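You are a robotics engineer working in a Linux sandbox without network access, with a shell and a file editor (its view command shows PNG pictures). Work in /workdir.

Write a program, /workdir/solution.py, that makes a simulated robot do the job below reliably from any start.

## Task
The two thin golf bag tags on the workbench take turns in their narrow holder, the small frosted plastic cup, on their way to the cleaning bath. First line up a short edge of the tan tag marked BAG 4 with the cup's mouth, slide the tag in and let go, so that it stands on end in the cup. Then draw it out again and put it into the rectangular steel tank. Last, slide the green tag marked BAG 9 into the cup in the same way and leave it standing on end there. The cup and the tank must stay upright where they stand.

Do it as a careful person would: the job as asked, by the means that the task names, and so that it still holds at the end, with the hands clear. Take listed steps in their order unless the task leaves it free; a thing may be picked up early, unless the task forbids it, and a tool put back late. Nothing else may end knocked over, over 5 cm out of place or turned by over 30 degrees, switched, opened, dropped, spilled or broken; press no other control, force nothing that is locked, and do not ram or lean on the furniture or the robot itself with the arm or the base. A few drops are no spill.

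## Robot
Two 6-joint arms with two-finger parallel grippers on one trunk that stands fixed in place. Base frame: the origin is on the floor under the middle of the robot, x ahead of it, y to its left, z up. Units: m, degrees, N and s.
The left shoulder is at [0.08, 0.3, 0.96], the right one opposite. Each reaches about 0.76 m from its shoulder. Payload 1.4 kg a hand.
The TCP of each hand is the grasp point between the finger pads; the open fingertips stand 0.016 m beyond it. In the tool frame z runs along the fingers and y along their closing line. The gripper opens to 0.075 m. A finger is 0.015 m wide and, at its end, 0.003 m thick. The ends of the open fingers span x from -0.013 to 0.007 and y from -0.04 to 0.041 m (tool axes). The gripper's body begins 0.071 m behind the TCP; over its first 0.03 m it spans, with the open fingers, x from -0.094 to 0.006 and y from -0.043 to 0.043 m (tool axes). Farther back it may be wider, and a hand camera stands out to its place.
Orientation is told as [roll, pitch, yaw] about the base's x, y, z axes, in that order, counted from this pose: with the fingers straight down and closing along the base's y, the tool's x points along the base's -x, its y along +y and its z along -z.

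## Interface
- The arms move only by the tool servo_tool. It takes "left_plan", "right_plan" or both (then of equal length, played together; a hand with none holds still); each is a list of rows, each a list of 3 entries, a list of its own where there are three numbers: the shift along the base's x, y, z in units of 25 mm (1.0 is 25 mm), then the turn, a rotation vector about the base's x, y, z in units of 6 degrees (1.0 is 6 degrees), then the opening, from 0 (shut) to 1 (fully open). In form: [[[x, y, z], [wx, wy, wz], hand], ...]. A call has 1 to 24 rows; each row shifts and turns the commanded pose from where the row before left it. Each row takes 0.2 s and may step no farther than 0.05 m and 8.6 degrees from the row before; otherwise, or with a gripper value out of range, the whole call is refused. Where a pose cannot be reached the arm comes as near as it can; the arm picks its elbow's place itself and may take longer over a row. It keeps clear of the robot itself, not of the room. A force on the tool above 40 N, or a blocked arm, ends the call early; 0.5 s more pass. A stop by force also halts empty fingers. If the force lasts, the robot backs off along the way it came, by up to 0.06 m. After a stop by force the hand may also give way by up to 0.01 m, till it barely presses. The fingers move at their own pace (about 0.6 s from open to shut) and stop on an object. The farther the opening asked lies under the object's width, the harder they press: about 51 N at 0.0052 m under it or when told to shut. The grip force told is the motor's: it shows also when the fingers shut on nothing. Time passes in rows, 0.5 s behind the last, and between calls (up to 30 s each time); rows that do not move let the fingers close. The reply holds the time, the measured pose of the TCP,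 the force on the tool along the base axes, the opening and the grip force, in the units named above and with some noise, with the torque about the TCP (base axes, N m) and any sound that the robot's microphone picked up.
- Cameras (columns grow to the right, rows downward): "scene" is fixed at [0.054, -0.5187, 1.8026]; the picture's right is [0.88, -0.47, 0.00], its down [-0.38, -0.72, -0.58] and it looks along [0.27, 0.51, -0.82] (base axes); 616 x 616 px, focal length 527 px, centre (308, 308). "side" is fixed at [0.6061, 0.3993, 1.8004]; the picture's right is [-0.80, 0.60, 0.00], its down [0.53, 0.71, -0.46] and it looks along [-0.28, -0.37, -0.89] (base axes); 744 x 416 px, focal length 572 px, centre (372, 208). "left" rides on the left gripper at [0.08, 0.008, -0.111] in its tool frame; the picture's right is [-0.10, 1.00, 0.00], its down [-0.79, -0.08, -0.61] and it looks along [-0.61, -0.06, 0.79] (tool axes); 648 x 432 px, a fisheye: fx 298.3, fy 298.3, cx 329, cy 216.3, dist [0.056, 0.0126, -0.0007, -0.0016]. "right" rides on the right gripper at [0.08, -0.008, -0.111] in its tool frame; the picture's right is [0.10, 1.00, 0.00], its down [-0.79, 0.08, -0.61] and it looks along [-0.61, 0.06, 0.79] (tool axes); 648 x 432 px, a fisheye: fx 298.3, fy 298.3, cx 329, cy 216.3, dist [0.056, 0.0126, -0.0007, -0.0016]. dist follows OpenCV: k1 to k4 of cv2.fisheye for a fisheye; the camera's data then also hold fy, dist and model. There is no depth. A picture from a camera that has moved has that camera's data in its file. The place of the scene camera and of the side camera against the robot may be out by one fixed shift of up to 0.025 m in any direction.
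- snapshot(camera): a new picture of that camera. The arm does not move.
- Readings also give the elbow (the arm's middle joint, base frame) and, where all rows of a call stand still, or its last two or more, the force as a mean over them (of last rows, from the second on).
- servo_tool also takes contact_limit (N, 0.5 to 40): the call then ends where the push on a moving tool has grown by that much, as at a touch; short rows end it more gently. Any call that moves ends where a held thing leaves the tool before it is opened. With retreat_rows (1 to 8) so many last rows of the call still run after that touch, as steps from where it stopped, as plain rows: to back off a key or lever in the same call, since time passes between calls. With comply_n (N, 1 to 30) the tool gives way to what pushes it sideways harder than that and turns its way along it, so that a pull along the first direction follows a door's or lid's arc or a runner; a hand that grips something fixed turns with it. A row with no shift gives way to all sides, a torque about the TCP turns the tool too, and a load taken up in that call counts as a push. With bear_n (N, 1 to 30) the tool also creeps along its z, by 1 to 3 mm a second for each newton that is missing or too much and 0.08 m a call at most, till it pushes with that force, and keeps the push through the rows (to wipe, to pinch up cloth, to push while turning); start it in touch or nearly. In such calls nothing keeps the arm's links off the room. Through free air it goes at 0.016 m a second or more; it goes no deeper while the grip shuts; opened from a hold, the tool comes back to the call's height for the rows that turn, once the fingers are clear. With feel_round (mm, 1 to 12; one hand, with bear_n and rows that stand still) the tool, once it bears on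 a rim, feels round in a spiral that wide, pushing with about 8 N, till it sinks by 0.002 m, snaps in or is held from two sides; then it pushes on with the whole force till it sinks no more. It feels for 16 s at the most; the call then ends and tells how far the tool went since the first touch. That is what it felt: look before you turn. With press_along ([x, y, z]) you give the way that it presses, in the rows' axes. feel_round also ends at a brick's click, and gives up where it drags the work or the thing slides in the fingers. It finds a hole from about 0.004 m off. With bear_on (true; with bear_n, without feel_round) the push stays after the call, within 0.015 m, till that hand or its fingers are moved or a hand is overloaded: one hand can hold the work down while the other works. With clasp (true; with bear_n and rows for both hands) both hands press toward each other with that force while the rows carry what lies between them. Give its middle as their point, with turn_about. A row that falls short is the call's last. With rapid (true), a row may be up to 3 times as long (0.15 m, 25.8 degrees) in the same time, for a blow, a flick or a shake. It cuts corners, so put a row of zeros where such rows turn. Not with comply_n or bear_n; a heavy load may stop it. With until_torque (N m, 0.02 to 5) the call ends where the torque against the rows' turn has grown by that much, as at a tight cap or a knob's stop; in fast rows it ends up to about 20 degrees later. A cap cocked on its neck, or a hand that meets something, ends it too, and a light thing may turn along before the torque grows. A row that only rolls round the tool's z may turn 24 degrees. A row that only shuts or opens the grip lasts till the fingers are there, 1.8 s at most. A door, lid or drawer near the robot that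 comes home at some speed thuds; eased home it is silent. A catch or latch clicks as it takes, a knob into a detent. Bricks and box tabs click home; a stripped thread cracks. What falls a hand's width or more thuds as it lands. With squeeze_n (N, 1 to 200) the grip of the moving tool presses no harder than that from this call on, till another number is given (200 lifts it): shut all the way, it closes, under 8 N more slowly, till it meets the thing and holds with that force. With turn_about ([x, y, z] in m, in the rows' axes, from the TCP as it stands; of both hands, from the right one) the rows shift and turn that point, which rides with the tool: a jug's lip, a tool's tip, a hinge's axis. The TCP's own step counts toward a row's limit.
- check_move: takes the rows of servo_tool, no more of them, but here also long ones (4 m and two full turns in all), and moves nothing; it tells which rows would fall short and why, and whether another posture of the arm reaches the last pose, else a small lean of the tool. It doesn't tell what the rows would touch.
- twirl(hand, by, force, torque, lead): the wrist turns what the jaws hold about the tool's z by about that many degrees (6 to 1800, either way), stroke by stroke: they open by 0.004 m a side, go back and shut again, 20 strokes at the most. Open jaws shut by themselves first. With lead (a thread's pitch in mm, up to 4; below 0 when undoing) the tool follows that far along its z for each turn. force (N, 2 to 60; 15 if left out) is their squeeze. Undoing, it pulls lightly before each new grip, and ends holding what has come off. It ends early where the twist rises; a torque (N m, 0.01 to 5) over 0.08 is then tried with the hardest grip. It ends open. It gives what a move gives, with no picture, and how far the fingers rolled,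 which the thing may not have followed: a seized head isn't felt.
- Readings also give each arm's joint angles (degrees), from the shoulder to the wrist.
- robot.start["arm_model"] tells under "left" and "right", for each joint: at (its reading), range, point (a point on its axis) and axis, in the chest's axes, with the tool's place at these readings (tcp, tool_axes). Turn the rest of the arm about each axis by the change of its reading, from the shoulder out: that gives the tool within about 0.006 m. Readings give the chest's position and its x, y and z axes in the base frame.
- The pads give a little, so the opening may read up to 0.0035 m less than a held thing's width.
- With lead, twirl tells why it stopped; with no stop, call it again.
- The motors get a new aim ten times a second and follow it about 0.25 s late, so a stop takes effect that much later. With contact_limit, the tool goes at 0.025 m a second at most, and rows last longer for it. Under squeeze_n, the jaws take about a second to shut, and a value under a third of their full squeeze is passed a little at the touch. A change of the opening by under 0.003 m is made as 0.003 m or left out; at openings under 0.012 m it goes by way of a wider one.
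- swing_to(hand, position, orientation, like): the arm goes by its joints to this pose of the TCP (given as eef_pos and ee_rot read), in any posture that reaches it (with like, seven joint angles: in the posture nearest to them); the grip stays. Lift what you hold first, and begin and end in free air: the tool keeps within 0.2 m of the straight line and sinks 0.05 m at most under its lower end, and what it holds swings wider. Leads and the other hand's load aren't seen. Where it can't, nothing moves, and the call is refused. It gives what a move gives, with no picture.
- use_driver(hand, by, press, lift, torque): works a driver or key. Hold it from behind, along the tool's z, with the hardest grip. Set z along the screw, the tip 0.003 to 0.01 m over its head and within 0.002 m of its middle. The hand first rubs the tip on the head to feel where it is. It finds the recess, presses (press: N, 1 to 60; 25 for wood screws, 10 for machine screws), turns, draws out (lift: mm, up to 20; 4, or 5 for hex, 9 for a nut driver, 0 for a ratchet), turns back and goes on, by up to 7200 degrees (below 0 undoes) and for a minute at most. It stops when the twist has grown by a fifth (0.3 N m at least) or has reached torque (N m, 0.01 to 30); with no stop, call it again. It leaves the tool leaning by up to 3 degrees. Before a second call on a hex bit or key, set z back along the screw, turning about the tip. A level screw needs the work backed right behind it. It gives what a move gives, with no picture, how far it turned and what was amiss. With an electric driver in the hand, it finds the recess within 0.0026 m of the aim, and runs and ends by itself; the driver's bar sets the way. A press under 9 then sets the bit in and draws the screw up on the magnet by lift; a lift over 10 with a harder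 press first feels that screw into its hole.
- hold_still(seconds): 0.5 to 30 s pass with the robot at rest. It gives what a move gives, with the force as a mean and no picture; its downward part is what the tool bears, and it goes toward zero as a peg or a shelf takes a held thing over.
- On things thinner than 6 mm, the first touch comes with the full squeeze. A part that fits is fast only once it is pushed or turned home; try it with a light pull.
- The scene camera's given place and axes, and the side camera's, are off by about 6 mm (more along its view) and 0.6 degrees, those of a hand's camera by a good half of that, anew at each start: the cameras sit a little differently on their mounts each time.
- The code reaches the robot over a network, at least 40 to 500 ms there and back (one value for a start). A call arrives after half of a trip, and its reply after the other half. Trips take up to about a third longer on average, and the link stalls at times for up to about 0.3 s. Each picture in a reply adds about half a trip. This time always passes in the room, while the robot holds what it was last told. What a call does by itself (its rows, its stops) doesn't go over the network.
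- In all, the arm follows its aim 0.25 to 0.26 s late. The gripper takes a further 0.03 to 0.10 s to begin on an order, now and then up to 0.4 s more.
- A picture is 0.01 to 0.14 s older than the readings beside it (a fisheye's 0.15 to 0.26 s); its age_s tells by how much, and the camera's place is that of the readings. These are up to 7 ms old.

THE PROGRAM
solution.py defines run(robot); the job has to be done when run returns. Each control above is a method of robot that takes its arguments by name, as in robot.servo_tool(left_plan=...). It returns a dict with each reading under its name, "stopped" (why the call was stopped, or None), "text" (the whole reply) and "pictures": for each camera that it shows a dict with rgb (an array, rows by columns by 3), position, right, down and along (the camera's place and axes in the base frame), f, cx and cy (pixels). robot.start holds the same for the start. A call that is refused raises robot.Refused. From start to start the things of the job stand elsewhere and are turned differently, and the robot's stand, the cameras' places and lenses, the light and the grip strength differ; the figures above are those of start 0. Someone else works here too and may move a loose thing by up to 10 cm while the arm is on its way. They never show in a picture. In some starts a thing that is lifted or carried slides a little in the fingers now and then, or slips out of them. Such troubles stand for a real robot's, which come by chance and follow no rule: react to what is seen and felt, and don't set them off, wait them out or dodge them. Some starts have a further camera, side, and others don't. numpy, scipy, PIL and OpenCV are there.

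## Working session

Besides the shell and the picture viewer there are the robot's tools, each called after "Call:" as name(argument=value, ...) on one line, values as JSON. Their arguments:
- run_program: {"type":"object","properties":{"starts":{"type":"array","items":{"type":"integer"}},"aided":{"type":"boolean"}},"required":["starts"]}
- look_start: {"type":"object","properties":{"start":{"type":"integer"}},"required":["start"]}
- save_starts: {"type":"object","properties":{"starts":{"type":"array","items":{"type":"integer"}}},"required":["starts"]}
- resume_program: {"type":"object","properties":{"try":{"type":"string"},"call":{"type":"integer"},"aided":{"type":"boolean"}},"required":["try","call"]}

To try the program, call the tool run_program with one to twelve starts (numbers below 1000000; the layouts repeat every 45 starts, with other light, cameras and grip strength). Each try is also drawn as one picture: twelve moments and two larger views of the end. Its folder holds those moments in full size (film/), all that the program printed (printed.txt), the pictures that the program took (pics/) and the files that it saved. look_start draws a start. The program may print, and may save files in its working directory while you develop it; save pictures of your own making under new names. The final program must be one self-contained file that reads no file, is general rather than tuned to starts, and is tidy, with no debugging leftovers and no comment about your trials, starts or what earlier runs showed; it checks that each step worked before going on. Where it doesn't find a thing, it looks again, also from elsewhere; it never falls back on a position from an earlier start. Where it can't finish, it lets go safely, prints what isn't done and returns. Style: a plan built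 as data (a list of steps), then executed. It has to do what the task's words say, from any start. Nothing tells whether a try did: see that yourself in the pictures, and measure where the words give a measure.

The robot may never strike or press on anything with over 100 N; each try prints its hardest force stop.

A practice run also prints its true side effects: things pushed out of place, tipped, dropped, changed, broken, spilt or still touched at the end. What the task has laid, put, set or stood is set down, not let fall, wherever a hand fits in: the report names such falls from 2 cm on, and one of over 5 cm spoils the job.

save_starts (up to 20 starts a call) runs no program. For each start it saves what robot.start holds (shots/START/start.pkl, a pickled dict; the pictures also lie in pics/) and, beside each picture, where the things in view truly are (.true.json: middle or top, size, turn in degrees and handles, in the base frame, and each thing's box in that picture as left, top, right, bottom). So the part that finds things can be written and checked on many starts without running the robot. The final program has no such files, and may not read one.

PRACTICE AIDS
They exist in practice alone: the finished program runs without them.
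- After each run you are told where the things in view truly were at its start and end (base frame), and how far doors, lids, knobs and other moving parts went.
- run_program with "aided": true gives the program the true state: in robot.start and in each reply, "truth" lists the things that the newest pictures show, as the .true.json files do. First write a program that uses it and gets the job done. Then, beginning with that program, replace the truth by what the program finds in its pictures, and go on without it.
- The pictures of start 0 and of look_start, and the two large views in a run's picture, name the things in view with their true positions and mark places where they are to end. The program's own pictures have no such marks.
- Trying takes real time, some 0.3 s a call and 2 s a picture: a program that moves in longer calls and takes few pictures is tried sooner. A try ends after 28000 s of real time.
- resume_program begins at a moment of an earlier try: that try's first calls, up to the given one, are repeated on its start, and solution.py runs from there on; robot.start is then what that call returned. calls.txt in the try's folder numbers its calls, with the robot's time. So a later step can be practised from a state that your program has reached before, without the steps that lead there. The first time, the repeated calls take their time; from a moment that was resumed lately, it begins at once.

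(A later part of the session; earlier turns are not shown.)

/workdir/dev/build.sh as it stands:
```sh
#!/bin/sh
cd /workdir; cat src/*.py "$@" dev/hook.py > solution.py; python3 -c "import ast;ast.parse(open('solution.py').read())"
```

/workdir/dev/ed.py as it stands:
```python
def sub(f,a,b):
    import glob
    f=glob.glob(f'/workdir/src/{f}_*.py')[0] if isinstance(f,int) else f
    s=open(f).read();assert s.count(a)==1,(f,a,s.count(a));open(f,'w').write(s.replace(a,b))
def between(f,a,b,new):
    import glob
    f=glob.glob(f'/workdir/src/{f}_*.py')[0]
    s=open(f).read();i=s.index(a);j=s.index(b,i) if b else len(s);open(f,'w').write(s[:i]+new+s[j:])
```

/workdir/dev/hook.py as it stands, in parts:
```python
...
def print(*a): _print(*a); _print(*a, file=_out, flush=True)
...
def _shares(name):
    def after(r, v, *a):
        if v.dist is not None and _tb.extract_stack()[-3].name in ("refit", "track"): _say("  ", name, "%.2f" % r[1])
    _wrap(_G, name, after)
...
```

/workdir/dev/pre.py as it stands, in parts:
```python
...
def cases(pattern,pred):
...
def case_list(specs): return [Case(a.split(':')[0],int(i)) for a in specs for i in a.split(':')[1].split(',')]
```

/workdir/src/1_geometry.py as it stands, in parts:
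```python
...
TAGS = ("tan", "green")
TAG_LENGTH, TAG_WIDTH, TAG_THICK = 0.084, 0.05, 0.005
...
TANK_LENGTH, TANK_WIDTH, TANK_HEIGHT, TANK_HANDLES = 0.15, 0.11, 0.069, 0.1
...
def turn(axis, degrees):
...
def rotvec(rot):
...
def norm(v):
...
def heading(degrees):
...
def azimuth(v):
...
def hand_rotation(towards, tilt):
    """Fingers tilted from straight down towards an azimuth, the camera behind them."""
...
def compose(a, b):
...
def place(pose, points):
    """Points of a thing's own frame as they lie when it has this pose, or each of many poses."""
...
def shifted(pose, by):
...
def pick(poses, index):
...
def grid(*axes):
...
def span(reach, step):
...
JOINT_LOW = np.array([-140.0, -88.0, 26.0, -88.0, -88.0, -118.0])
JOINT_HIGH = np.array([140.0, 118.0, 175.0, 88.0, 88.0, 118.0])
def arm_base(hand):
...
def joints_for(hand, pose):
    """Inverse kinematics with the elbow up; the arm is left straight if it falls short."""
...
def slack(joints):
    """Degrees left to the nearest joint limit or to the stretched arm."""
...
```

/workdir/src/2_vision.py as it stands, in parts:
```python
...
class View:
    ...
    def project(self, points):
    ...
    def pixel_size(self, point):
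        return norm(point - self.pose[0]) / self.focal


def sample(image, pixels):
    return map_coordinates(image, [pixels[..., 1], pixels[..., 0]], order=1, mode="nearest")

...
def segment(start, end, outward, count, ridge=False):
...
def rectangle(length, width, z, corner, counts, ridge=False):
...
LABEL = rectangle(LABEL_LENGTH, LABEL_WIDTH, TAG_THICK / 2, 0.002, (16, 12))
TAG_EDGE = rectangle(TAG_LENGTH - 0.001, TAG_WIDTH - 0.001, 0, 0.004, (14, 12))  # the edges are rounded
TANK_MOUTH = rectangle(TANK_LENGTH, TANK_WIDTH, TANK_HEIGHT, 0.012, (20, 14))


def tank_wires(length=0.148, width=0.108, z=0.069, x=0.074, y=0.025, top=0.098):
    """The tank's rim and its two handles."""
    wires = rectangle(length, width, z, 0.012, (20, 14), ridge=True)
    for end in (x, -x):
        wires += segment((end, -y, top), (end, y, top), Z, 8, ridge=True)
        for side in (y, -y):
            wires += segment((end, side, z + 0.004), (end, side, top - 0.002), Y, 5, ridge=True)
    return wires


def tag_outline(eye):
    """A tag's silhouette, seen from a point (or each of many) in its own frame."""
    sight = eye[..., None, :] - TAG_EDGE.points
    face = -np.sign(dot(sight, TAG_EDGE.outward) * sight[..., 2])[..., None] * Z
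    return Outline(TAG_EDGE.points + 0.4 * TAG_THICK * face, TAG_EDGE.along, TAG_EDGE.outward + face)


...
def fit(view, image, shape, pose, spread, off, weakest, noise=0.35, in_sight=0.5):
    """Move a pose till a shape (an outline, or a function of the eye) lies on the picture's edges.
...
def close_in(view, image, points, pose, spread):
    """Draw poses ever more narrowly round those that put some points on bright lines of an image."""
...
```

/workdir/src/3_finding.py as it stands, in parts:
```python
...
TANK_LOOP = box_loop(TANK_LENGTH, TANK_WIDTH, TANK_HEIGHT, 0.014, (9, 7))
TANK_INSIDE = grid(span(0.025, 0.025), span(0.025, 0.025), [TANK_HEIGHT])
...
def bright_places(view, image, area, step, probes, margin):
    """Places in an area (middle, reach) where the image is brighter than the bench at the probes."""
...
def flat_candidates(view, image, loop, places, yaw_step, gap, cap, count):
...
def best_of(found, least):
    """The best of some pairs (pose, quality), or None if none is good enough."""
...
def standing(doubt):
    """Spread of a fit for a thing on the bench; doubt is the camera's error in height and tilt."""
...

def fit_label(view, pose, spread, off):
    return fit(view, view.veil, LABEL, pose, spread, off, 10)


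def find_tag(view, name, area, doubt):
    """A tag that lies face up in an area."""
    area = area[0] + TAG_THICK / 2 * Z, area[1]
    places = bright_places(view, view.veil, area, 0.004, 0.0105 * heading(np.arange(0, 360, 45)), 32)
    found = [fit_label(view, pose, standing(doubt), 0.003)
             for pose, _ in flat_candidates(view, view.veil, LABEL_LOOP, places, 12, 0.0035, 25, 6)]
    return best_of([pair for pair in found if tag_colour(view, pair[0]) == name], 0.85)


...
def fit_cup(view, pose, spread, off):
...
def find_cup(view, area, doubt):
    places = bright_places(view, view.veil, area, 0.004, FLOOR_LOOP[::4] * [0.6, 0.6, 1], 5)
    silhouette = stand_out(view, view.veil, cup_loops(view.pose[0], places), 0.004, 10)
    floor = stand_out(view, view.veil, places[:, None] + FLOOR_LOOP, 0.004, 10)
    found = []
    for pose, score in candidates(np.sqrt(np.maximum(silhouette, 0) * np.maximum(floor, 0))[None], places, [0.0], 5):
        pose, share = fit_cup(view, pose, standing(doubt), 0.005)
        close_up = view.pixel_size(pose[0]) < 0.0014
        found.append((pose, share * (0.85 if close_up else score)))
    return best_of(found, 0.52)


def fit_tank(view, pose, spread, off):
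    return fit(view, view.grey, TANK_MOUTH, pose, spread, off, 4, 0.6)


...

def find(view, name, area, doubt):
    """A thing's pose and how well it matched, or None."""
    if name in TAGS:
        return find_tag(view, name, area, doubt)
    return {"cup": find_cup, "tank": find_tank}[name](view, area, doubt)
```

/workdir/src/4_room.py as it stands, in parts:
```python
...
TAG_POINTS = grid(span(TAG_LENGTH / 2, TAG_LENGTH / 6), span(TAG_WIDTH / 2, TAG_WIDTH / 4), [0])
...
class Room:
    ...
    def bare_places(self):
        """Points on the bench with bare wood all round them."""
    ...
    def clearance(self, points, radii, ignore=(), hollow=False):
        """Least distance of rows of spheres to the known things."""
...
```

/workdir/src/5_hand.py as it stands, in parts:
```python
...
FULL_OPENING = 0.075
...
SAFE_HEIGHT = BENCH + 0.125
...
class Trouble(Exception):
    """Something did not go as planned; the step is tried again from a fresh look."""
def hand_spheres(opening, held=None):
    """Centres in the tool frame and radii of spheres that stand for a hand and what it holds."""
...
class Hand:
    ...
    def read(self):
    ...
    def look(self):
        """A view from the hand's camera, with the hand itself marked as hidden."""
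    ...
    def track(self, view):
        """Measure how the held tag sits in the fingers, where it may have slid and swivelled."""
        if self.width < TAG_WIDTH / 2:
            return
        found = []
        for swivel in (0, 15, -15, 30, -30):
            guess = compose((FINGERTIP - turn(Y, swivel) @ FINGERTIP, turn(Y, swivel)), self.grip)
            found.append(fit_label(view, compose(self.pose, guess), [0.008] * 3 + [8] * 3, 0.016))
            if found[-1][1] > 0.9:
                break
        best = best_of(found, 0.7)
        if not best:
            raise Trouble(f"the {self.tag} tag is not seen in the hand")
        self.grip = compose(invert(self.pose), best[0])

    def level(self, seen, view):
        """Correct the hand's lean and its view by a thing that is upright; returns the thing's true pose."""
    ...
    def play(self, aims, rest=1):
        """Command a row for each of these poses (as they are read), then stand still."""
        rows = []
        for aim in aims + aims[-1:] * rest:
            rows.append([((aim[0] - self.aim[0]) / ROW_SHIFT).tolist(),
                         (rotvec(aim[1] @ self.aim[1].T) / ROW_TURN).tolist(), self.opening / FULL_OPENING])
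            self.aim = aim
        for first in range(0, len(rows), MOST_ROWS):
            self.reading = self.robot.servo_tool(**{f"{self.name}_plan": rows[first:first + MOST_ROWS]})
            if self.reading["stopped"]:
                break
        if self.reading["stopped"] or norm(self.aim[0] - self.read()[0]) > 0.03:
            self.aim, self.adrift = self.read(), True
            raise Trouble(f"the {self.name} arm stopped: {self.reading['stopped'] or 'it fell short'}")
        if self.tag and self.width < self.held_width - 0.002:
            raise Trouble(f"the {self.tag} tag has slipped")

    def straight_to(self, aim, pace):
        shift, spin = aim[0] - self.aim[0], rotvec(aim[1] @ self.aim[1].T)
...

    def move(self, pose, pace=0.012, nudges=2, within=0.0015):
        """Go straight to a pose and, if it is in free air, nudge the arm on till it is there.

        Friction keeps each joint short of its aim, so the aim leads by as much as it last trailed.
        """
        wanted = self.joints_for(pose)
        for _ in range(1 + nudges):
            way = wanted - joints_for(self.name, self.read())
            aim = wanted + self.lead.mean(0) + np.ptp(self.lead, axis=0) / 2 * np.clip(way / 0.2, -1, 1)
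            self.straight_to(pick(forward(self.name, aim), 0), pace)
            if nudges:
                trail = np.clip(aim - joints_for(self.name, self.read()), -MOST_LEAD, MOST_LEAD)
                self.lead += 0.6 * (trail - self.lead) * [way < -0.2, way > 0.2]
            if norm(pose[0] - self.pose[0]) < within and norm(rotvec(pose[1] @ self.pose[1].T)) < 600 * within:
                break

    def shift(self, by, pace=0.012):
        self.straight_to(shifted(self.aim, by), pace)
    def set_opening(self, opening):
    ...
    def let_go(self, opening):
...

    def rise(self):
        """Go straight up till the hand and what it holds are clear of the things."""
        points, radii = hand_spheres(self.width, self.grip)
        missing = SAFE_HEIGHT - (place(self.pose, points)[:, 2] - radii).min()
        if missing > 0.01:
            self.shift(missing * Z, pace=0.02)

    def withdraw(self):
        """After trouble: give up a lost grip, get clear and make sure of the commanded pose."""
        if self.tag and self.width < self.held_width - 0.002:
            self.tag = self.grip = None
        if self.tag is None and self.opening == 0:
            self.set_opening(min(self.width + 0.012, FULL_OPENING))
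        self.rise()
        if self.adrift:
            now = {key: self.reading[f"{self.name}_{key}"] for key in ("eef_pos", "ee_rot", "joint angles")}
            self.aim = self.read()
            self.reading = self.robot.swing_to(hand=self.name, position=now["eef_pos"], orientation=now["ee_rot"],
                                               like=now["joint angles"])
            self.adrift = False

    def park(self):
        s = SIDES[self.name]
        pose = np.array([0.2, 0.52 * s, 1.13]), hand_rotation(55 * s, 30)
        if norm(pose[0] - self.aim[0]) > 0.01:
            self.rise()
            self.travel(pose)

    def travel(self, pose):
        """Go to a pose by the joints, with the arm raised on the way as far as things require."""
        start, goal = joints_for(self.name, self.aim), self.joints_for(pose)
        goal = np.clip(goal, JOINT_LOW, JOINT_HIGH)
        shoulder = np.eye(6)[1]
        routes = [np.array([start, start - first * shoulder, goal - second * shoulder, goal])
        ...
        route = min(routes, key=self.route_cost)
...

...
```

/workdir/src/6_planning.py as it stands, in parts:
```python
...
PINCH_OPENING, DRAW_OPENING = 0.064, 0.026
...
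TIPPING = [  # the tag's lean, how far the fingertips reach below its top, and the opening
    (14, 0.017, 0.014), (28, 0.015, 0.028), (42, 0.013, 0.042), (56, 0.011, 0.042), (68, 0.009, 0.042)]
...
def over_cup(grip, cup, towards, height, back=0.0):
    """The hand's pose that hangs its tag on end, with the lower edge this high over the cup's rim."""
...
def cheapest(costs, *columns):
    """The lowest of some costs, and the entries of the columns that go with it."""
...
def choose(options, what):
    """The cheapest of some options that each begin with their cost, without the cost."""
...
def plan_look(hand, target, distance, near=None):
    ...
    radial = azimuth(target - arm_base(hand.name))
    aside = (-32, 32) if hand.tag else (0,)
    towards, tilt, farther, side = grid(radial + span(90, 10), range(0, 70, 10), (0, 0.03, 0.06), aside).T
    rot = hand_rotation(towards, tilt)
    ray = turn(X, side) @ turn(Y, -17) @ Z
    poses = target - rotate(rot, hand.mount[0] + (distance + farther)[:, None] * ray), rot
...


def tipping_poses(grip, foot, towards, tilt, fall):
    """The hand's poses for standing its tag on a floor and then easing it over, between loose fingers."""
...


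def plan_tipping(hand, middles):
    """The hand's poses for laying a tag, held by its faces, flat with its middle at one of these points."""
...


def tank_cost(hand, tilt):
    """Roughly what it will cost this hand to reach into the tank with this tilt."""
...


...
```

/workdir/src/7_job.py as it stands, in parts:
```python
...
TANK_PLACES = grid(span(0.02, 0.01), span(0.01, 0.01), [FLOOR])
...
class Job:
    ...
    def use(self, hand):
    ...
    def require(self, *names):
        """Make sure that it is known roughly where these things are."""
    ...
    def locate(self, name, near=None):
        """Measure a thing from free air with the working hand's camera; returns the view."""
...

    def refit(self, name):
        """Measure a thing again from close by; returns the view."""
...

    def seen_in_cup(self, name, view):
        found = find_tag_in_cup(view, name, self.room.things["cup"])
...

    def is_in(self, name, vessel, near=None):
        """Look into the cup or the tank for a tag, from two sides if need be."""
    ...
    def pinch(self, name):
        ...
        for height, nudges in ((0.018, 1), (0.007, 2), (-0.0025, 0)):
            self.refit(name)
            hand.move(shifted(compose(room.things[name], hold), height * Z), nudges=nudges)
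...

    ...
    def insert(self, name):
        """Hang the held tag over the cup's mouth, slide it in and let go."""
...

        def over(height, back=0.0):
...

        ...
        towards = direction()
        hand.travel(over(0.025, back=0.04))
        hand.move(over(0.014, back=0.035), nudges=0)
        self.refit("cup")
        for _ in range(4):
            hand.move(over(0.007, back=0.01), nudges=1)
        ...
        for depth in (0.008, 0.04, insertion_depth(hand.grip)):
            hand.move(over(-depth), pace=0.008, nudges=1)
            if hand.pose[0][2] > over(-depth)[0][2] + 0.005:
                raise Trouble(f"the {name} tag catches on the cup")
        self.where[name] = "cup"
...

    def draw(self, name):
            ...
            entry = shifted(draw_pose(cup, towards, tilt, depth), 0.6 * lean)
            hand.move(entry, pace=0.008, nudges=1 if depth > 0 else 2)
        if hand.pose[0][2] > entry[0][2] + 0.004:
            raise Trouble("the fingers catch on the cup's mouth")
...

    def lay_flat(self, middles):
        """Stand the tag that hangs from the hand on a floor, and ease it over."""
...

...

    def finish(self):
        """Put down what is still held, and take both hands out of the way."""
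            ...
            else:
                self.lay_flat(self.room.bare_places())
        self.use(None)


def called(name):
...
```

View /workdir/dev/v.png

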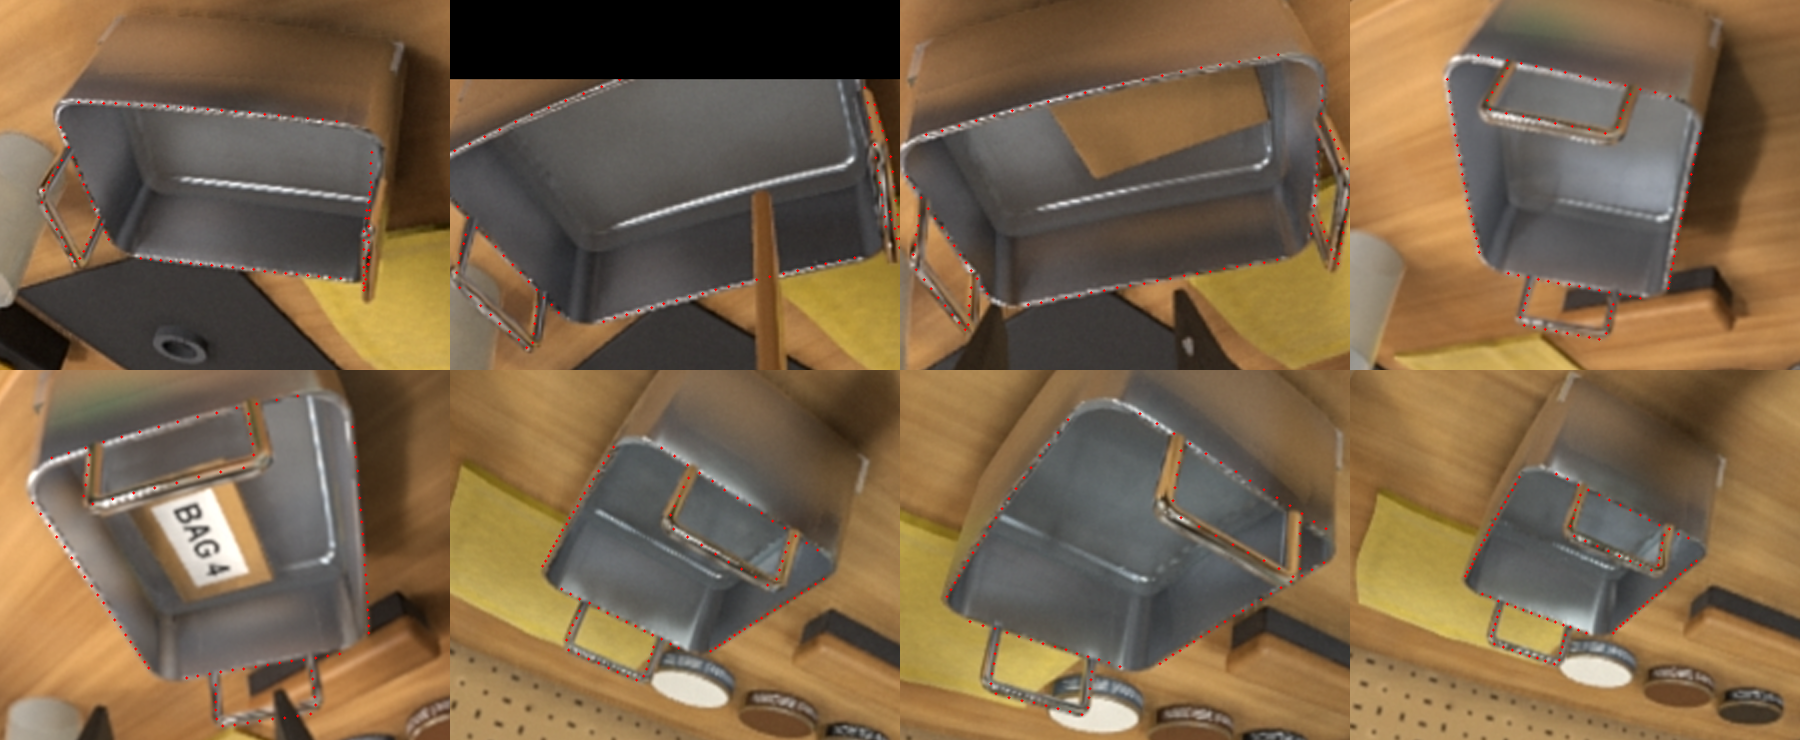

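```bash
cd /workdir; cat > /tmp/e1.py <<'EOF'
import sys; sys.path.insert(0,'/workdir/dev')
from ed import *
between(2,'def tank_wires(','def tag_outline','')
sub(2,'''TANK_MOUTH = rectangle(TANK_LENGTH, TANK_WIDTH, TANK_HEIGHT, 0.012, (20, 14))
''','''TANK_MOUTH = rectangle(TANK_LENGTH, TANK_WIDTH, TANK_HEIGHT, 0.012, (20, 14))
TANK_WIRES = sum((wire for x in (-0.0745, 0.0745) for wire in (  # the rim and the two handles
    segment((x, -0.025, 0.098), (x, 0.025, 0.098), Z, 8, ridge=True),
    segment((x, -0.025, 0.073), (x, -0.025, 0.096), Y, 5, ridge=True),
    segment((x, 0.025, 0.073), (x, 0.025, 0.096), Y, 5, ridge=True))),
    rectangle(0.147, 0.108, TANK_HEIGHT, 0.012, (20, 14), ridge=True))
''')
sub(3,'''def fit_label(view, pose, spread, off):
    return fit(view, view.veil, LABEL, pose, spread, off, 10)
''','''def fit_label(view, name, pose, spread, off):
    return fit(view, view.blue if name == "tan" else view.red, LABEL, pose, spread, off, 10)
''')
sub(3,'found = [fit_label(view, pose, standing','found = [fit_label(view, name, pose, standing')
between(3,'def fit_tank(','def find(view','''def fit_tank(view, pose, spread):
    """The tank as a hand's camera sees it, by its rim and handles."""
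    contrast = view.contrast
    pose = close_in(view, contrast, TANK_WIRES.points, pose, spread)
    return fit(view, contrast, TANK_WIRES, pose, spread, 0.002, 0.6, noise=0.6)


def find_tank(view, area, doubt):
    steel = np.minimum(view.grey + 60, view.blue - 15)
    places = bright_places(view, steel, area, 0.008, TANK_INSIDE, 20)
    found = []
    for pose, score in flat_candidates(view, view.grey, TANK_LOOP, places, 6, 0.007, 20, 3):
        if view.close_to(pose[0]):
            found.append(fit_tank(view, pose, standing(doubt)))
        else:
            pose, share = fit(view, view.grey, TANK_MOUTH, pose, standing((doubt[0] / 3, doubt[1])), 0.004, 4, 0.6)
            light = np.median(sample(view.blue, view.project(place(pose, TANK_INSIDE))))
            found.append((pose, score * share * min(light / 70, 1)))
    return best_of(found, 0.68)


def refit(view, name, pose, off):
    """Measure a thing that is known to lie within off of a pose; returns its pose and match, or None."""
    spread = [off / 2] * 3 + [0.5 + 70 * off] * 2 + [4.0]
    if name in TAGS:
        return best_of([fit_label(view, name, pose, spread, off)], 0.8)
    return best_of([fit_cup(view, pose, spread, off) if name == "cup" else fit_tank(view, pose, spread)], 0.62)


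''')
sub(3,'''        close_up = view.pixel_size(pose[0]) < 0.0014
        found.append((pose, share * (0.85 if close_up else score)))''','''        found.append((pose, share * (0.85 if view.close_to(pose[0]) else score)))''')
sub(2,'''        return norm(point - self.pose[0]) / self.focal
''','''        return norm(point - self.pose[0]) / self.focal

    def close_to(self, point):
        return norm(point - self.pose[0]) < 0.5
''')
sub(5,'fit_label(view, compose(self.pose, guess)','fit_label(view, self.tag, compose(self.pose, guess)')
between(5,'    def rise(self):','    def park(self):','''    def rise(self):
        """Go straight up till the hand and what it holds are clear of the things, or the joints end."""
        points, radii = hand_spheres(self.width, self.grip)
        missing = SAFE_HEIGHT - (place(self.pose, points)[:, 2] - radii).min()
        lifts = [lift for lift in np.arange(0.01, missing, 0.005)
                 if slack(joints_for(self.name, shifted(self.aim, lift * Z))) > 0.5]
        if lifts:
            self.shift(lifts[-1] * Z, pace=0.02)

    def withdraw(self):
        """After trouble: give up a grip that has failed, and get clear."""
        if self.has_lost_tag():
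            self.tag = self.grip = None
        if self.tag is None and self.opening == 0:
            self.set_opening(min(self.width + 0.012, FULL_OPENING))
        self.rise()

    def has_lost_tag(self):
        return self.tag is not None and self.width < self.held_width - 0.002

    def regain_aim(self):
        """Command the present pose outright, so that further steps count from a known one."""
        position, orientation, joints = (self.reading[f"{self.name}_{key}"]
                                         for key in ("eef_pos", "ee_rot", "joint angles"))
        self.aim, self.adrift = self.read(), False
        self.reading = self.robot.swing_to(hand=self.name, position=position, orientation=orientation, like=joints)

''')
between(5,'''            if self.reading["stopped"]:''','''    def straight_to''','''            self.adrift |= any("out of reach" in key for key in self.reading)
            if self.reading["stopped"]:
                break
        if self.reading["stopped"] or norm(self.aim[0] - self.read()[0]) > 0.03:
            self.aim, self.adrift = self.read(), True
            raise Trouble(f"the {self.name} arm stopped: {self.reading['stopped'] or 'it fell short'}")
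        if self.has_lost_tag():
            raise Trouble(f"the {self.tag} tag has slipped")

''')
sub(5,'''        start, goal = joints_for(self.name, self.aim), self.joints_for(pose)
        goal = np.clip(goal, JOINT_LOW, JOINT_HIGH)
''','''        if self.adrift:
            self.regain_aim()
        start, goal = joints_for(self.name, self.aim), np.clip(self.joints_for(pose), JOINT_LOW, JOINT_HIGH)
''')
sub(5,'''np.clip(way / 0.2, -1, 1)
''','''np.clip(way / 0.2, -1, 1)
            aim = np.clip(aim, JOINT_LOW, JOINT_HIGH)
''')
sub(5,'''< 600 * within:
                break
''','''< 600 * within:
                break
        return self.pose[0] - pose[0]
''')
sub(5,'''nudge the arm on till it is there.

        Friction keeps each joint short of its aim, so the aim leads by as much as it last trailed.
''','''nudge the arm on till it is there.

        Friction keeps each joint short of its aim, so the aim leads by as much as it last trailed.
        Returns by how much the hand misses the pose.
''')
# planning
sub(6,'aside = (-32, 32) if hand.tag else (0,)','aside = (-32, 32) if hand.tag and hand.width > TAG_WIDTH / 2 else (0,)')
sub(6,'''    towards, tilt, farther, side = grid(radial + span(90, 10), range(0, 70, 10), (0, 0.03, 0.06), aside).T
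    rot = hand_rotation(towards, tilt)
    ray = turn(X, side) @ turn(Y, -17) @ Z''','''    towards, tilt, farther, side = grid(radial + span(90, 10), range(0, 70, 10), (0, 0.03, 0.06, 0.09), aside).T
    rot = hand_rotation(towards, tilt)
    ray = turn(X, side) @ turn(Y, -17) @ Z''')
sub(6,'''def tipping_poses(''','''def plan_sighting(hand, towards):
    """The hand's pose, turned as for the way into the cup, from which the whole mouth shows beside the tag."""
    back, aside = grid((0.03, 0.045, 0.06), (-0.055, 0.055)).T
    position, rot = over_cup(hand.grip, hand.room.things["cup"], towards + 0 * back, 0.022, back[:, None])
    poses = position + aside[:, None] * heading(towards + 90), rot
    costs = hand.strain(poses, PINCH_OPENING, hand.grip, ignore=["cup"], wanted=0.04) - 300 * back
    return tuple(choose([cheapest(costs, *poses)], "look at the cup's mouth"))


def tipping_poses(''')
between(6,'def plan_tipping(','def tank_cost','''def plan_tipping(hand, middles, near=None):
    """The hand's poses for laying a tag, held by its faces, flat with its middle at one of these points."""
    up = hand.grip[1][:, 0]
    radial = azimuth(middles.mean(0) - arm_base(hand.name))
    tilts = np.degrees(np.arctan2(-up[0], -up[2])) + span(10, 10)
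    index, towards, tilt, side = grid(range(len(middles)), radial + span(90, 10), tilts, [-90, 90]).T
    tags = middles[index.astype(int)], turn(Z, towards + side)
    fits = hand.room.clearance(place(tags, TAG_POINTS), 0, hollow=True) > 0.007
    if not fits.any():
        raise Trouble(f"there is no room for the {hand.tag} tag")
    fall = tags[1][fits, :, 0]
    poses = tipping_poses(hand.grip, tags[0][fits] - TAG_LENGTH / 2 * fall, towards[fits], tilt[fits], fall)
    extra = 0.3 * abs(tilt[fits] - tilts[1]) + (0 if near is None else norm(rotvec(poses[0][1] @ near.T)))

    def strain(pose, lift, *holding):
        return np.maximum(*(hand.strain(shifted(pose, up * Z), *holding, hollow=True, wanted=0.02) for up in (0, lift)))

    options, worst = [], strain(poses[0], 0.1, 0.014, hand.grip)
    for count, (lean, _, opening) in enumerate(TIPPING, 1):
        worst = np.maximum(worst, strain(poses[count], 0.06, opening))
        costs = worst + extra + 60 * np.cos(np.radians(lean))
        options.append((costs.min(), [pick(pose, costs.argmin()) for pose in poses[:count + 1]]))
    return choose(options, f"lay the {hand.tag} tag flat")[0]


''')
# job
between(7,'    def refit(self','    def seen_in_cup','''    def measure(self, name, off=0.012):
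        """Measure a thing again from close by; returns the view."""
        view = self.hand.look()
        found = refit(view, name, self.room.things[name], off)
        if not found:
            raise Trouble(f"{called(name)} is not seen under the hand")
        self.room.things[name] = self.hand.level(found[0], view)
        return view

''')
import re
f='/workdir/src/7_job.py';s=open(f).read().replace('self.refit(','self.measure(');open(f,'w').write(s)
sub(7,'''            self.measure(name)
            hand.move(shifted(compose(room.things[name], hold)''','''            self.measure(name, 0.025 if height > 0.01 else 0.012)
            hand.move(shifted(compose(room.things[name], hold)''')
sub(7,'''        hand.travel(over(0.025, back=0.04))
        hand.move(over(0.014, back=0.035), nudges=0)
        self.measure("cup")
''','''        hand.travel(plan_sighting(hand, towards))
        self.measure("cup", 0.035)
        hand.move(over(0.016, back=0.02), nudges=0)
''')
sub(7,'''            hand.move(over(-depth), pace=0.008, nudges=1)
            if hand.pose[0][2] > over(-depth)[0][2] + 0.005:
''','''            if hand.move(over(-depth), pace=0.008, nudges=1)[2] > 0.005:
''')
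between(7,'    def lay_flat(self','    def finish(self','''    def lay_flat(self, poses):
        """Stand the tag that hangs from the hand on a floor, and ease it over as far as there is room."""
        hand = self.hand
        if hand.move(shifted(poses[0], 0.03 * Z), nudges=1)[2] > 0.015:
            raise Trouble(f"the {hand.tag} tag catches on something")
        hand.move(shifted(poses[0], -0.002 * Z), pace=0.008, nudges=0)
        hand.let_go(TIPPING[0][2])
        for pose, (_, _, opening) in zip(poses[1:], TIPPING):
            hand.opening = opening
            if norm(hand.move(pose, pace=0.005, nudges=0)) > 0.006:
                break
        hand.rise()

    def put_in_tank(self, name):
        self.require("tank")
        hand, room = self.use(self.holder), self.room

        def plan(near=None):
            return plan_tipping(hand, place(room.things["tank"], TANK_PLACES), near)

        def over_middle(height):
            tag = place(first, hand.grip[0])
            return shifted(first, (room.things["tank"][0] - tag) * [1, 1, 0] + height * Z)

        self.locate("tank", plan()[0][1])
        first = plan()[0]
        hand.travel(over_middle(0.11))
        hand.move(over_middle(0.08), nudges=0)
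        self.measure("tank", 0.024)
        poses = plan(first[1])
        first = poses[0]
        hand.move(over_middle(0.05), nudges=0)
        self.lay_flat(poses)
        self.where[name] = "tank"
        if not self.is_in(name, "tank"):
            raise Trouble(f"the {name} tag is not seen in the tank")

''')
sub(7,'''                self.lay_flat(self.room.bare_places())
''','''                poses = plan_tipping(hand, self.room.bare_places())
                hand.travel(shifted(poses[0], 0.06 * Z))
                self.lay_flat(poses)
''')
sub(7,'''            hand.move(entry, pace=0.008, nudges=1 if depth > 0 else 2)
        if hand.pose[0][2] > entry[0][2] + 0.004:''','''            miss = hand.move(entry, pace=0.008, nudges=1 if depth > 0 else 2)
        if miss[2] > 0.004:''')
sub(7,'self.seen_in_cup(name, self.measure("cup"))','self.seen_in_cup(name, self.measure("cup", 0.025 if depth < -0.01 else 0.012))')
h='/workdir/dev/hook.py'
sub(h,'in ("refit", "track")','in ("refit", "track")')
EOF
python3 /tmp/e1.py; sh dev/build.sh
cat > dev/t30.py <<'EOF'
exec(open('dev/pre.py').read())
for c in case_list(['010_start2:57,66','010_start6:23,32,59','010_start3:149']):
    v=c.view();e=c.things['cup'];t=time.time();r=refit(v,'cup',e,.035)
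    print(c.name,r and (r[1],1000*(r[0][0]-e[0]),rotvec(r[0][1]@e[1].T)),time.time()-t)
o=[]
_f=fit_label
def fit_label(*a):
    r=_f(*a);o.append(r[1]);return r
for c in cases('010*',lambda s:s['tag'] and s['reading'][s['hand']+'_gripper_width']>.02): c.view()
print(np.array(o))
EOF
python3 dev/t30.py; cat dev/t14.py; cat dev/t22.py | head -30
```

```text
010_start2:57 None 6.952011585235596
010_start2:66 None 6.350781202316284
010_start6:23 (np.float64(0.6557377049180327), array([42.604,  4.431, -5.44 ]), array([-2.026, -4.117, -0.03 ])) 4.806920289993286
010_start6:32 (np.float64(0.675), array([ 13.003, -10.874,  -6.834]), array([-0.15 , -1.553,  0.078])) 5.39955997467041
010_start6:59 (np.float64(0.6585365853658537), array([ 16.458, -12.673,  -7.95 ]), array([-0.261, -3.068,  0.025])) 5.300238609313965
010_start3:149 None 5.29531192779541
[1. 1. 1. 1. 1. 1. 1. 1. 1. 1. 1. 1. 1. 1. 1. 1. 1. 1. 1. 1. 1. 1. 1. 1. 1. 1. 1. 1. 1. 1. 1. 1. 1. 1. 1. 1. 1. 1. 1. 1. 1. 1. 1. 1. 1. 1. 1. 1. 1. 1. 1. 1. 1. 1. 1. 1. 1. 1. 1. 1. 1. 1. 1. 1. 1. 1.]
exec(open('dev/pre.py').read())
AREA=(np.array([.5,-.05,BENCH]),(.26,.6))
for s in range(int(sys.argv[1]),int(sys.argv[2])):
    st,T=truth_of(s)
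    for c in('scene','side'):
        v=View(st['pictures'][c]);out=f'{s:2} {c:5}';D=(.012,1);t=time.time();E=[];bad=False
        for nm,h,z in(('tan',0,.0025),('green',0,.0025),('cup',.045,0),('tank',.075,0)):
            r=find(v,nm,AREA,D)
            if r is None: out+=f' | {nm} --'.ljust(24);bad=True;continue
            p=r[0][0]+h*Z;d=p-v.pose[0];p=p+d*(BENCH+h+z-p[2])/d[2];e=(p-T[nm][0])[:2]*1000;E.append(e)
            out+=f' | {nm} {r[1]:.2f} {e[0]:.0f},{e[1]:.0f}'.ljust(24);bad|=r[1]<.7
        sp=np.ptp(E,axis=0).max()
        print(out,f'{time.time()-t:.1f}s spread {sp:.0f}','!' if bad or sp>14 else '',flush=True)
exec(open('dev/pre.py').read())
def cands(view,area,doubt):
    places = bright_places(view, view.veil, area, 0.004, FLOOR_LOOP[::4] * [0.6, 0.6, 1], 5)
    silhouette = stand_out(view, view.veil, cup_loops(view.pose[0], places), 0.004, 10)
    floor = stand_out(view, view.veil, places[:, None] + FLOOR_LOOP, 0.004, 10)
    for pose, score in candidates(np.sqrt(np.maximum(silhouette, 0) * np.maximum(floor, 0))[None], places, [0.0], 5):
        pose, share = fit_cup(view, pose, standing(doubt), 0.005);yield pose,score,share
if sys.argv[1]=='h':
  for run,ii in (('006_start1',(22,55,60,62,64)),('007_start1',(19,39))):
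    for i in ii:
        h,v=Replay('runs/'+run).hand_view(i)
        print(run,i,[(round(float(a),2),round(float(b),2),int(norm(p[0]-[.446,.065,.88])*1000)) for p,a,b in cands(v,(np.array([.443,.061,BENCH]),(.14,.14)),(.015,4))])
else:
  A=[];B=[]
  for s in range(int(sys.argv[1]),int(sys.argv[2])):
    st,T=truth_of(s)
    for cam in ('scene','side'):
        v=View(st['pictures'][cam])
        for p,a,b in cands(v,WORK_AREA,FIXED_CAMERA_DOUBT):
            d=norm(on_bench(v,'cup',p)[0]-T['cup'][0])
            if d<.06 and not any(x[2]==(s,cam) for x in A): A.append((round(float(a),2),round(float(b),2),(s,cam)))
            elif d>.1: B.append((round(float(a),2),round(float(b),2),(s,cam)))
  print('true low score',sorted(A)[:5],'low share',sorted(A,key=lambda x:x[1])[:8]);print('false hi score',sorted(B)[-6:],'hi share',sorted(B,key=lambda x:x[1])[-8:])
```

Call:
run_program(starts=[2,6,7,10], aided=true)

```text
start 2: the program ran to its end; ended at 330 s after 201 calls; force stops 0; side effects: none; picture: runs/011_start2/film.png
truly, at the start (base frame, m): bag tag middle [0.397, -0.06, 0.882], turned -171.0 degrees; dosing cup top [0.467, 0.042, 0.884], turned -7.0 degrees; ultrasonic pot top [0.487, 0.228, 0.884], turned -116.0 degrees; bag tag middle [0.433, -0.158, 0.882], turned 61.0 degrees; screw of the shaft vise middle [0.29, -0.37, 0.961], turned to 0.0 degrees (shut 0.0, open 2880.0); jaw of the shaft vise middle [0.419, -0.37, 0.944], slid to 0.0 (shut 0.0, open 0.048); lift-out tank of the ultrasonic bath middle [0.487, 0.228, 0.93], turned -116.0 degrees; clear dosing cup middle [0.467, 0.042, 0.925], turned -7.0 degrees; wooden shoe brush middle [0.57, 0.5, 0.899], turned -90.0 degrees; red ball marker middle [0.52, -0.259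, 0.882], turned 90.0 degrees; power switch of the shoe buffer middle [0.593, -0.67, 0.97], turned to -7.0 degrees (shut -7.0, open 7.0); polishing cloth middle [0.702, 0.268, 0.883], its own corners [[0.603, 0.371, 0.884], [0.597, 0.174, 0.883], [0.796, 0.168, 0.883], [0.802, 0.365, 0.884]], 100% lying open
truly, at the end (base frame, m): bag tag middle [0.493, 0.204, 0.905], turned 63.0 degrees; dosing cup top [0.466, 0.043, 0.884], turned -7.0 degrees; ultrasonic pot top [0.487, 0.228, 0.884], turned -116.0 degrees; bag tag middle [0.462, 0.04, 0.926], turned -139.0 degrees; screw of the shaft vise middle [0.29, -0.37, 0.961], turned to 0.0 degrees (shut 0.0, open 2880.0); jaw of the shaft vise middle [0.419, -0.37, 0.944], slid to 0.0 (shut 0.0, open 0.048); wooden shoe brush middle [0.57, 0.5, 0.899], turned -90.0 degrees; trolley battery middle [0.57, 0.705, 0.955], turned -90.0 degrees
truly, parts that move: screw of the shaft vise turns from 0 (shut) to 2880 (open) degrees: 0 at the start, 0 to 0 on the way, 0 at the end; jaw of the shaft vise slides from 0 (shut) to 48 (open) mm: 0 at the start, 0 to 0 on the way, 0 at the end; power switch of the shoe buffer turns from -7 (shut) to 7 (open) degrees: -7 at the start, -7 to -7 on the way, -7 at the end; blow button of the air compressor slides from 0 (shut) to 3 (open) mm: -0 at the start, -0 to -0 on the way, -0 at the end; orange tees drawer of the parts cabinet slides from 0 (shut) to 110 (open) mm: 0 at the start, 0 to 0 on the way, 0 at the end; green tees drawer of the parts cabinet slides from 0 (shut) to 110 (open) mm: 0 at the start, 0 to 0 on the way, 0 at the end
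pick up the tan tag
  trouble: the tan tag is not seen under the hand
  stock tan bench at call 32
pick up the tan tag
stand the tan tag in the cup
draw the tan tag out of the cup
put the tan tag into the tank
pick up the green tag
stand the green tag in the cup
Done.
calls 201 cpu 91

start 6: the program ran to its end; ended at 293 s after 160 calls; force stops 0; side effects: none; picture: runs/011_start6/film.png
truly, at the start (base frame, m): bag tag middle [0.341, -0.167, 0.882], turned 101.0 degrees; dosing cup top [0.488, -0.137, 0.884], turned 8.0 degrees; ultrasonic pot top [0.489, 0.059, 0.884], turned -2.0 degrees; bag tag middle [0.456, -0.352, 0.882], turned -80.0 degrees; screw of the shaft vise middle [0.29, -0.62, 0.961], turned to 0.0 degrees (shut 0.0, open 2880.0); jaw of the shaft vise middle [0.419, -0.62, 0.944], slid to 0.0 (shut 0.0, open 0.048); wooden shoe brush middle [0.57, 0.25, 0.899], turned -90.0 degrees; trolley battery middle [0.57, 0.455, 0.955], turned -90.0 degrees; red ball marker middle [0.52, -0.417, 0.882], turned 90.0 degrees; lift-out tank of the ultrasonic bath middle [0.489, 0.059, 0.93], turned -2.0 degrees; blow button of the air compressor middle [0.615, -0.415, 0.932], slid to -0.0 (shut 0.0, open 0.003); clear dosing cup middle [0.488, -0.137, 0.925], turned 8.0 degrees; trolley battery middle [0.57, 0.625, 0.955], turned -90.0 degrees
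truly, at the end (base frame, m): bag tag middle [0.528, 0.048, 0.905], turned -91.0 degrees; dosing cup top [0.488, -0.137, 0.884], turned 8.0 degrees; ultrasonic pot top [0.489, 0.059, 0.884], turned -2.0 degrees; bag tag middle [0.485, -0.138, 0.926], turned -158.0 degrees; screw of the shaft vise middle [0.29, -0.62, 0.961], turned to 0.0 degrees (shut 0.0, open 2880.0); jaw of the shaft vise middle [0.419, -0.62, 0.944], slid to 0.0 (shut 0.0, open 0.048); red ball marker middle [0.52, -0.417, 0.882], turned 90.0 degrees; trolley battery middle [0.57, 0.455, 0.955], turned -90.0 degrees; trolley battery middle [0.57, 0.625, 0.955], turned -90.0 degrees; start button of the shoe dryer middle [0.493, 0.768, 0.915], slid to -0.0 (shut 0.0, open 0.003)
truly, parts that move: screw of the shaft vise turns from 0 (shut) to 2880 (open) degrees: 0 at the start, 0 to 0 on the way, 0 at the end; jaw of the shaft vise slides from 0 (shut) to 48 (open) mm: 0 at the start, 0 to 0 on the way, 0 at the end; blow button of the air compressor slides from 0 (shut) to 3 (open) mm: -0 at the start, -0 to -0 on the way, -0 at the end; start button of the shoe dryer slides from 0 (shut) to 3 (open) mm: -0 at the start, -0 to -0 on the way, -0 at the end; black tees drawer of the parts cabinet slides from 0 (shut) to 110 (open) mm: 0 at the start, 0 to 0 on the way, 0 at the end; tan tees drawer of the parts cabinet slides from 0 (shut) to 110 (open) mm: 0 at the start, 0 to 0 on the way, 0 at the end; orange tees drawer of the parts cabinet slides from 0 (shut) to 110 (open) mm: 0 at the start, 0 to 0 on the way, 0 at the end
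pick up the tan tag
  trouble: the tan tag is not seen under the hand
  stock tan bench at call 12
pick up the tan tag
stand the tan tag in the cup
draw the tan tag out of the cup
put the tan tag into the tank
pick up the green tag
stand the green tag in the cup
Done.
calls 160 cpu 67

start 7: the program ran to its end; ended at 260 s after 140 calls; force stops 0; side effects: none; picture: runs/011_start7/film.png
truly, at the start (base frame, m): bag tag middle [0.352, -0.195, 0.882], turned 47.0 degrees; dosing cup top [0.545, 0.017, 0.884], turned 74.0 degrees; ultrasonic pot top [0.378, 0.277, 0.884], turned -67.0 degrees; bag tag middle [0.469, -0.14, 0.882], turned -132.0 degrees; screw of the shaft vise middle [0.29, -0.57, 0.961], turned to 0.0 degrees (shut 0.0, open 2880.0); lift-out tank of the ultrasonic bath middle [0.378, 0.277, 0.93], turned -67.0 degrees; jaw of the shaft vise middle [0.419, -0.57, 0.944], slid to 0.0 (shut 0.0, open 0.048); wooden shoe brush middle [0.57, 0.3, 0.899], turned -90.0 degrees; trolley battery middle [0.57, 0.505, 0.955], turned -90.0 degrees; red ball marker middle [0.52, -0.225, 0.882], turned 90.0 degrees; blow button of the air compressor middle [0.615, -0.365, 0.932], slid to -0.0 (shut 0.0, open 0.003); clear dosing cup middle [0.545, 0.017, 0.925], turned 74.0 degrees
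truly, at the end (base frame, m): bag tag middle [0.486, -0.047, 0.882], turned 151.0 degrees; dosing cup top [0.545, 0.017, 0.884], turned 74.0 degrees; ultrasonic pot top [0.378, 0.277, 0.884], turned -67.0 degrees; bag tag middle [0.469, -0.14, 0.882], turned -132.0 degrees; screw of the shaft vise middle [0.29, -0.57, 0.961], turned to 0.0 degrees (shut 0.0, open 2880.0); jaw of the shaft vise middle [0.419, -0.57, 0.944], slid to 0.0 (shut 0.0, open 0.048); lift-out tank of the ultrasonic bath middle [0.378, 0.277, 0.93], turned -67.0 degrees; trolley battery middle [0.57, 0.505, 0.955], turned -90.0 degrees; trolley battery middle [0.57, 0.675, 0.955], turned -90.0 degrees
truly, parts that move: screw of the shaft vise turns from 0 (shut) to 2880 (open) degrees: 0 at the start, 0 to 0 on the way, 0 at the end; jaw of the shaft vise slides from 0 (shut) to 48 (open) mm: 0 at the start, 0 to 0 on the way, 0 at the end; blow button of the air compressor slides from 0 (shut) to 3 (open) mm: -0 at the start, -0 to -0 on the way, -0 at the end; orange tees drawer of the parts cabinet slides from 0 (shut) to 110 (open) mm: 0 at the start, 0 to 0 on the way, 0 at the end; black tees drawer of the parts cabinet slides from 0 (shut) to 110 (open) mm: 0 at the start, 0 to 0 on the way, 0 at the end
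pick up the tan tag
  trouble: the tan tag is not seen under the hand
  stock tan bench at call 12
pick up the tan tag
stand the tan tag in the cup
  trouble: the cup is not seen under the hand
  stock tan edges at call 53
pick up the tan tag
stand the tan tag in the cup
  trouble: the cup is not seen under the hand
  stock tan edges at call 60
pick up the tan tag
stand the tan tag in the cup
  trouble: the cup is not seen under the hand
  stock tan edges at call 67
pick up the tan tag
stand the tan tag in the cup
  trouble: the cup is not seen under the hand
  stock tan edges at call 74
pick up the tan tag
stand the tan tag in the cup
  trouble: the cup is not seen under the hand
  stock tan edges at call 81
pick up the tan tag
stand the tan tag in the cup
  trouble: the cup is not seen under the hand
  stock tan edges at call 88
pick up the tan tag
stand the tan tag in the cup
  trouble: the cup is not seen under the hand
  stock tan edges at call 95
pick up the tan tag
stand the tan tag in the cup
  trouble: the cup is not seen under the hand
  stock tan edges at call 102
pick up the tan tag
stand the tan tag in the cup
  trouble: the cup is not seen under the hand
  stock tan edges at call 109
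pick up the tan tag
stand the tan tag in the cup
  trouble: the cup is not seen under the hand
  stock tan edges at call 116
pick up the tan tag
stand the tan tag in the cup
  trouble: the cup is not seen under the hand
  stock tan edges at call 123
pick up the tan tag
stand the tan tag in the cup
  trouble: the cup is not seen under the hand
Not done: stand the tan tag in the cup; draw the tan tag out of the cup; put the tan tag into the tank; pick up the green tag; stand the green tag in the cup
calls 140 cpu 121

start 10: the program ran to its end; ended at 252 s after 135 calls; force stops 0; side effects: dosing cup was pushed out of place; shoe brush was pushed out of place; bag tag is still touched; picture: runs/011_start10/film.png
truly, at the start (base frame, m): bag tag middle [0.494, -0.12, 0.882], turned 88.0 degrees; dosing cup top [0.599, -0.01, 0.884], turned -20.0 degrees; ultrasonic pot top [0.452, 0.134, 0.884], turned -12.0 degrees; bag tag middle [0.476, -0.323, 0.882], turned -53.0 degrees; lift-out tank of the ultrasonic bath middle [0.452, 0.134, 0.93], turned -12.0 degrees; red ball marker middle [0.57, -0.339, 0.882], turned 90.0 degrees; trolley battery middle [0.62, 0.355, 0.955], turned -90.0 degrees; wooden shoe brush middle [0.62, 0.15, 0.899], turned -90.0 degrees; trolley battery middle [0.62, 0.525, 0.955], turned -90.0 degrees; power switch of the air compressor middle [0.503, 0.31, 0.525], turned to -7.0 degrees (shut -7.0, open 7.0); clear dosing cup middle [0.599, -0.01, 0.925], turned -20.0 degrees; blow button of the air compressor middle [0.665, -0.515, 0.932], slid to -0.0 (shut 0.0, open 0.003); screw of the shaft vise middle [0.34, -0.72, 0.961], turned to 0.0 degrees (shut 0.0, open 2880.0); start button of the shoe dryer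 middle [0.543, 0.668, 0.915], slid to -0.0 (shut 0.0, open 0.003)
truly, at the end (base frame, m): bag tag middle [0.492, 0.385, 1.038], turned 75.0 degrees; dosing cup top [0.632, 0.071, 0.884], turned 11.0 degrees; ultrasonic pot top [0.454, 0.13, 0.884], turned -13.0 degrees; bag tag middle [0.476, -0.323, 0.882], turned -53.0 degrees; trolley battery middle [0.62, 0.355, 0.955], turned -90.0 degrees; wooden shoe brush middle [0.628, 0.209, 0.899], turned -94.0 degrees; lift-out tank of the ultrasonic bath middle [0.454, 0.13, 0.93], turned -13.0 degrees; trolley battery middle [0.62, 0.525, 0.955], turned -90.0 degrees; screw of the shaft vise middle [0.34, -0.72, 0.961], turned to 0.0 degrees (shut 0.0, open 2880.0); power switch of the battery charger middle [0.743, 0.445, 0.905], turned to -7.0 degrees (shut -7.0, open 7.0); clear dosing cup middle [0.632, 0.071, 0.925], turned 11.0 degrees; start button of the shoe dryer middle [0.543, 0.668, 0.915], slid to -0.0 (shut 0.0, open 0.003); open tin of black shoe polish middle [0.8, 0.25, 0.89], turned -90.0 degrees; jaw of the shaft vise middle [0.469, -0.72, 0.944], slid to 0.0 (shut 0.0, open 0.048); open tin of brown shoe polish middle [0.8, 0.155, 0.89], turned -90.0 degrees
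truly, parts that move: power switch of the air compressor turns from -7 (shut) to 7 (open) degrees: -7 at the start, -7 to -7 on the way, -7 at the end; blow button of the air compressor slides from 0 (shut) to 3 (open) mm: -0 at the start, -0 to -0 on the way, -0 at the end; screw of the shaft vise turns from 0 (shut) to 2880 (open) degrees: 0 at the start, 0 to 0 on the way, 0 at the end; start button of the shoe dryer slides from 0 (shut) to 3 (open) mm: -0 at the start, -0 to -0 on the way, -0 at the end; green tees drawer of the parts cabinet slides from 0 (shut) to 110 (open) mm: 0 at the start, 0 to 0 on the way, 0 at the end; yellow tees drawer of the parts cabinet slides from 0 (shut) to 110 (open) mm: 0 at the start, 0 to 0 on the way, 0 at the end; orange tees drawer of the parts cabinet slides from 0 (shut) to 110 (open) mm: 0 at the start, 0 to 0 on the way, 0 at the end; jaw of the shaft vise slides from 0 (shut) to 48 (open) mm: 0 at the start, 0 to 0 on the way, 0 at the end
pick up the tan tag
stand the tan tag in the cup
  trouble: the right arm stopped: it fell short
  stock tan edges at call 28
pick up the tan tag
stand the tan tag in the cup
  trouble: the cup is not seen under the hand
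  stock tan edges at call 120
pick up the tan tag
  trouble: the left arm stopped: it fell short
  trouble: the left arm stopped: it fell short
  stock tan edges at call 126
pick up the tan tag
  trouble: there is no way to set the tan tag down
  stock tan edges at call 127
pick up the tan tag
  trouble: there is no way to set the tan tag down
  stock tan edges at call 128
pick up the tan tag
  trouble: there is no way to set the tan tag down
  stock tan edges at call 129
pick up the tan tag
  trouble: there is no way to set the tan tag down
  stock tan edges at call 130
pick up the tan tag
  trouble: there is no way to set the tan tag down
  stock tan edges at call 131
pick up the tan tag
  trouble: there is no way to set the tan tag down
  stock tan edges at call 132
pick up the tan tag
  trouble: there is no way to set the tan tag down
  stock tan edges at call 133
pick up the tan tag
  trouble: there is no way to set the tan tag down
  stock tan edges at call 134
pick up the tan tag
  trouble: there is no way to set the tan tag down
  trouble: there is no way to set the tan tag down
  trouble: there is no way to set the tan tag down
  trouble: there is no way to set the tan tag down
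Not done: pick up the tan tag; stand the tan tag in the cup; draw the tan tag out of the cup; put the tan tag into the tank; pick up the green tag; stand the green tag in the cup
calls 135 cpu 65
```

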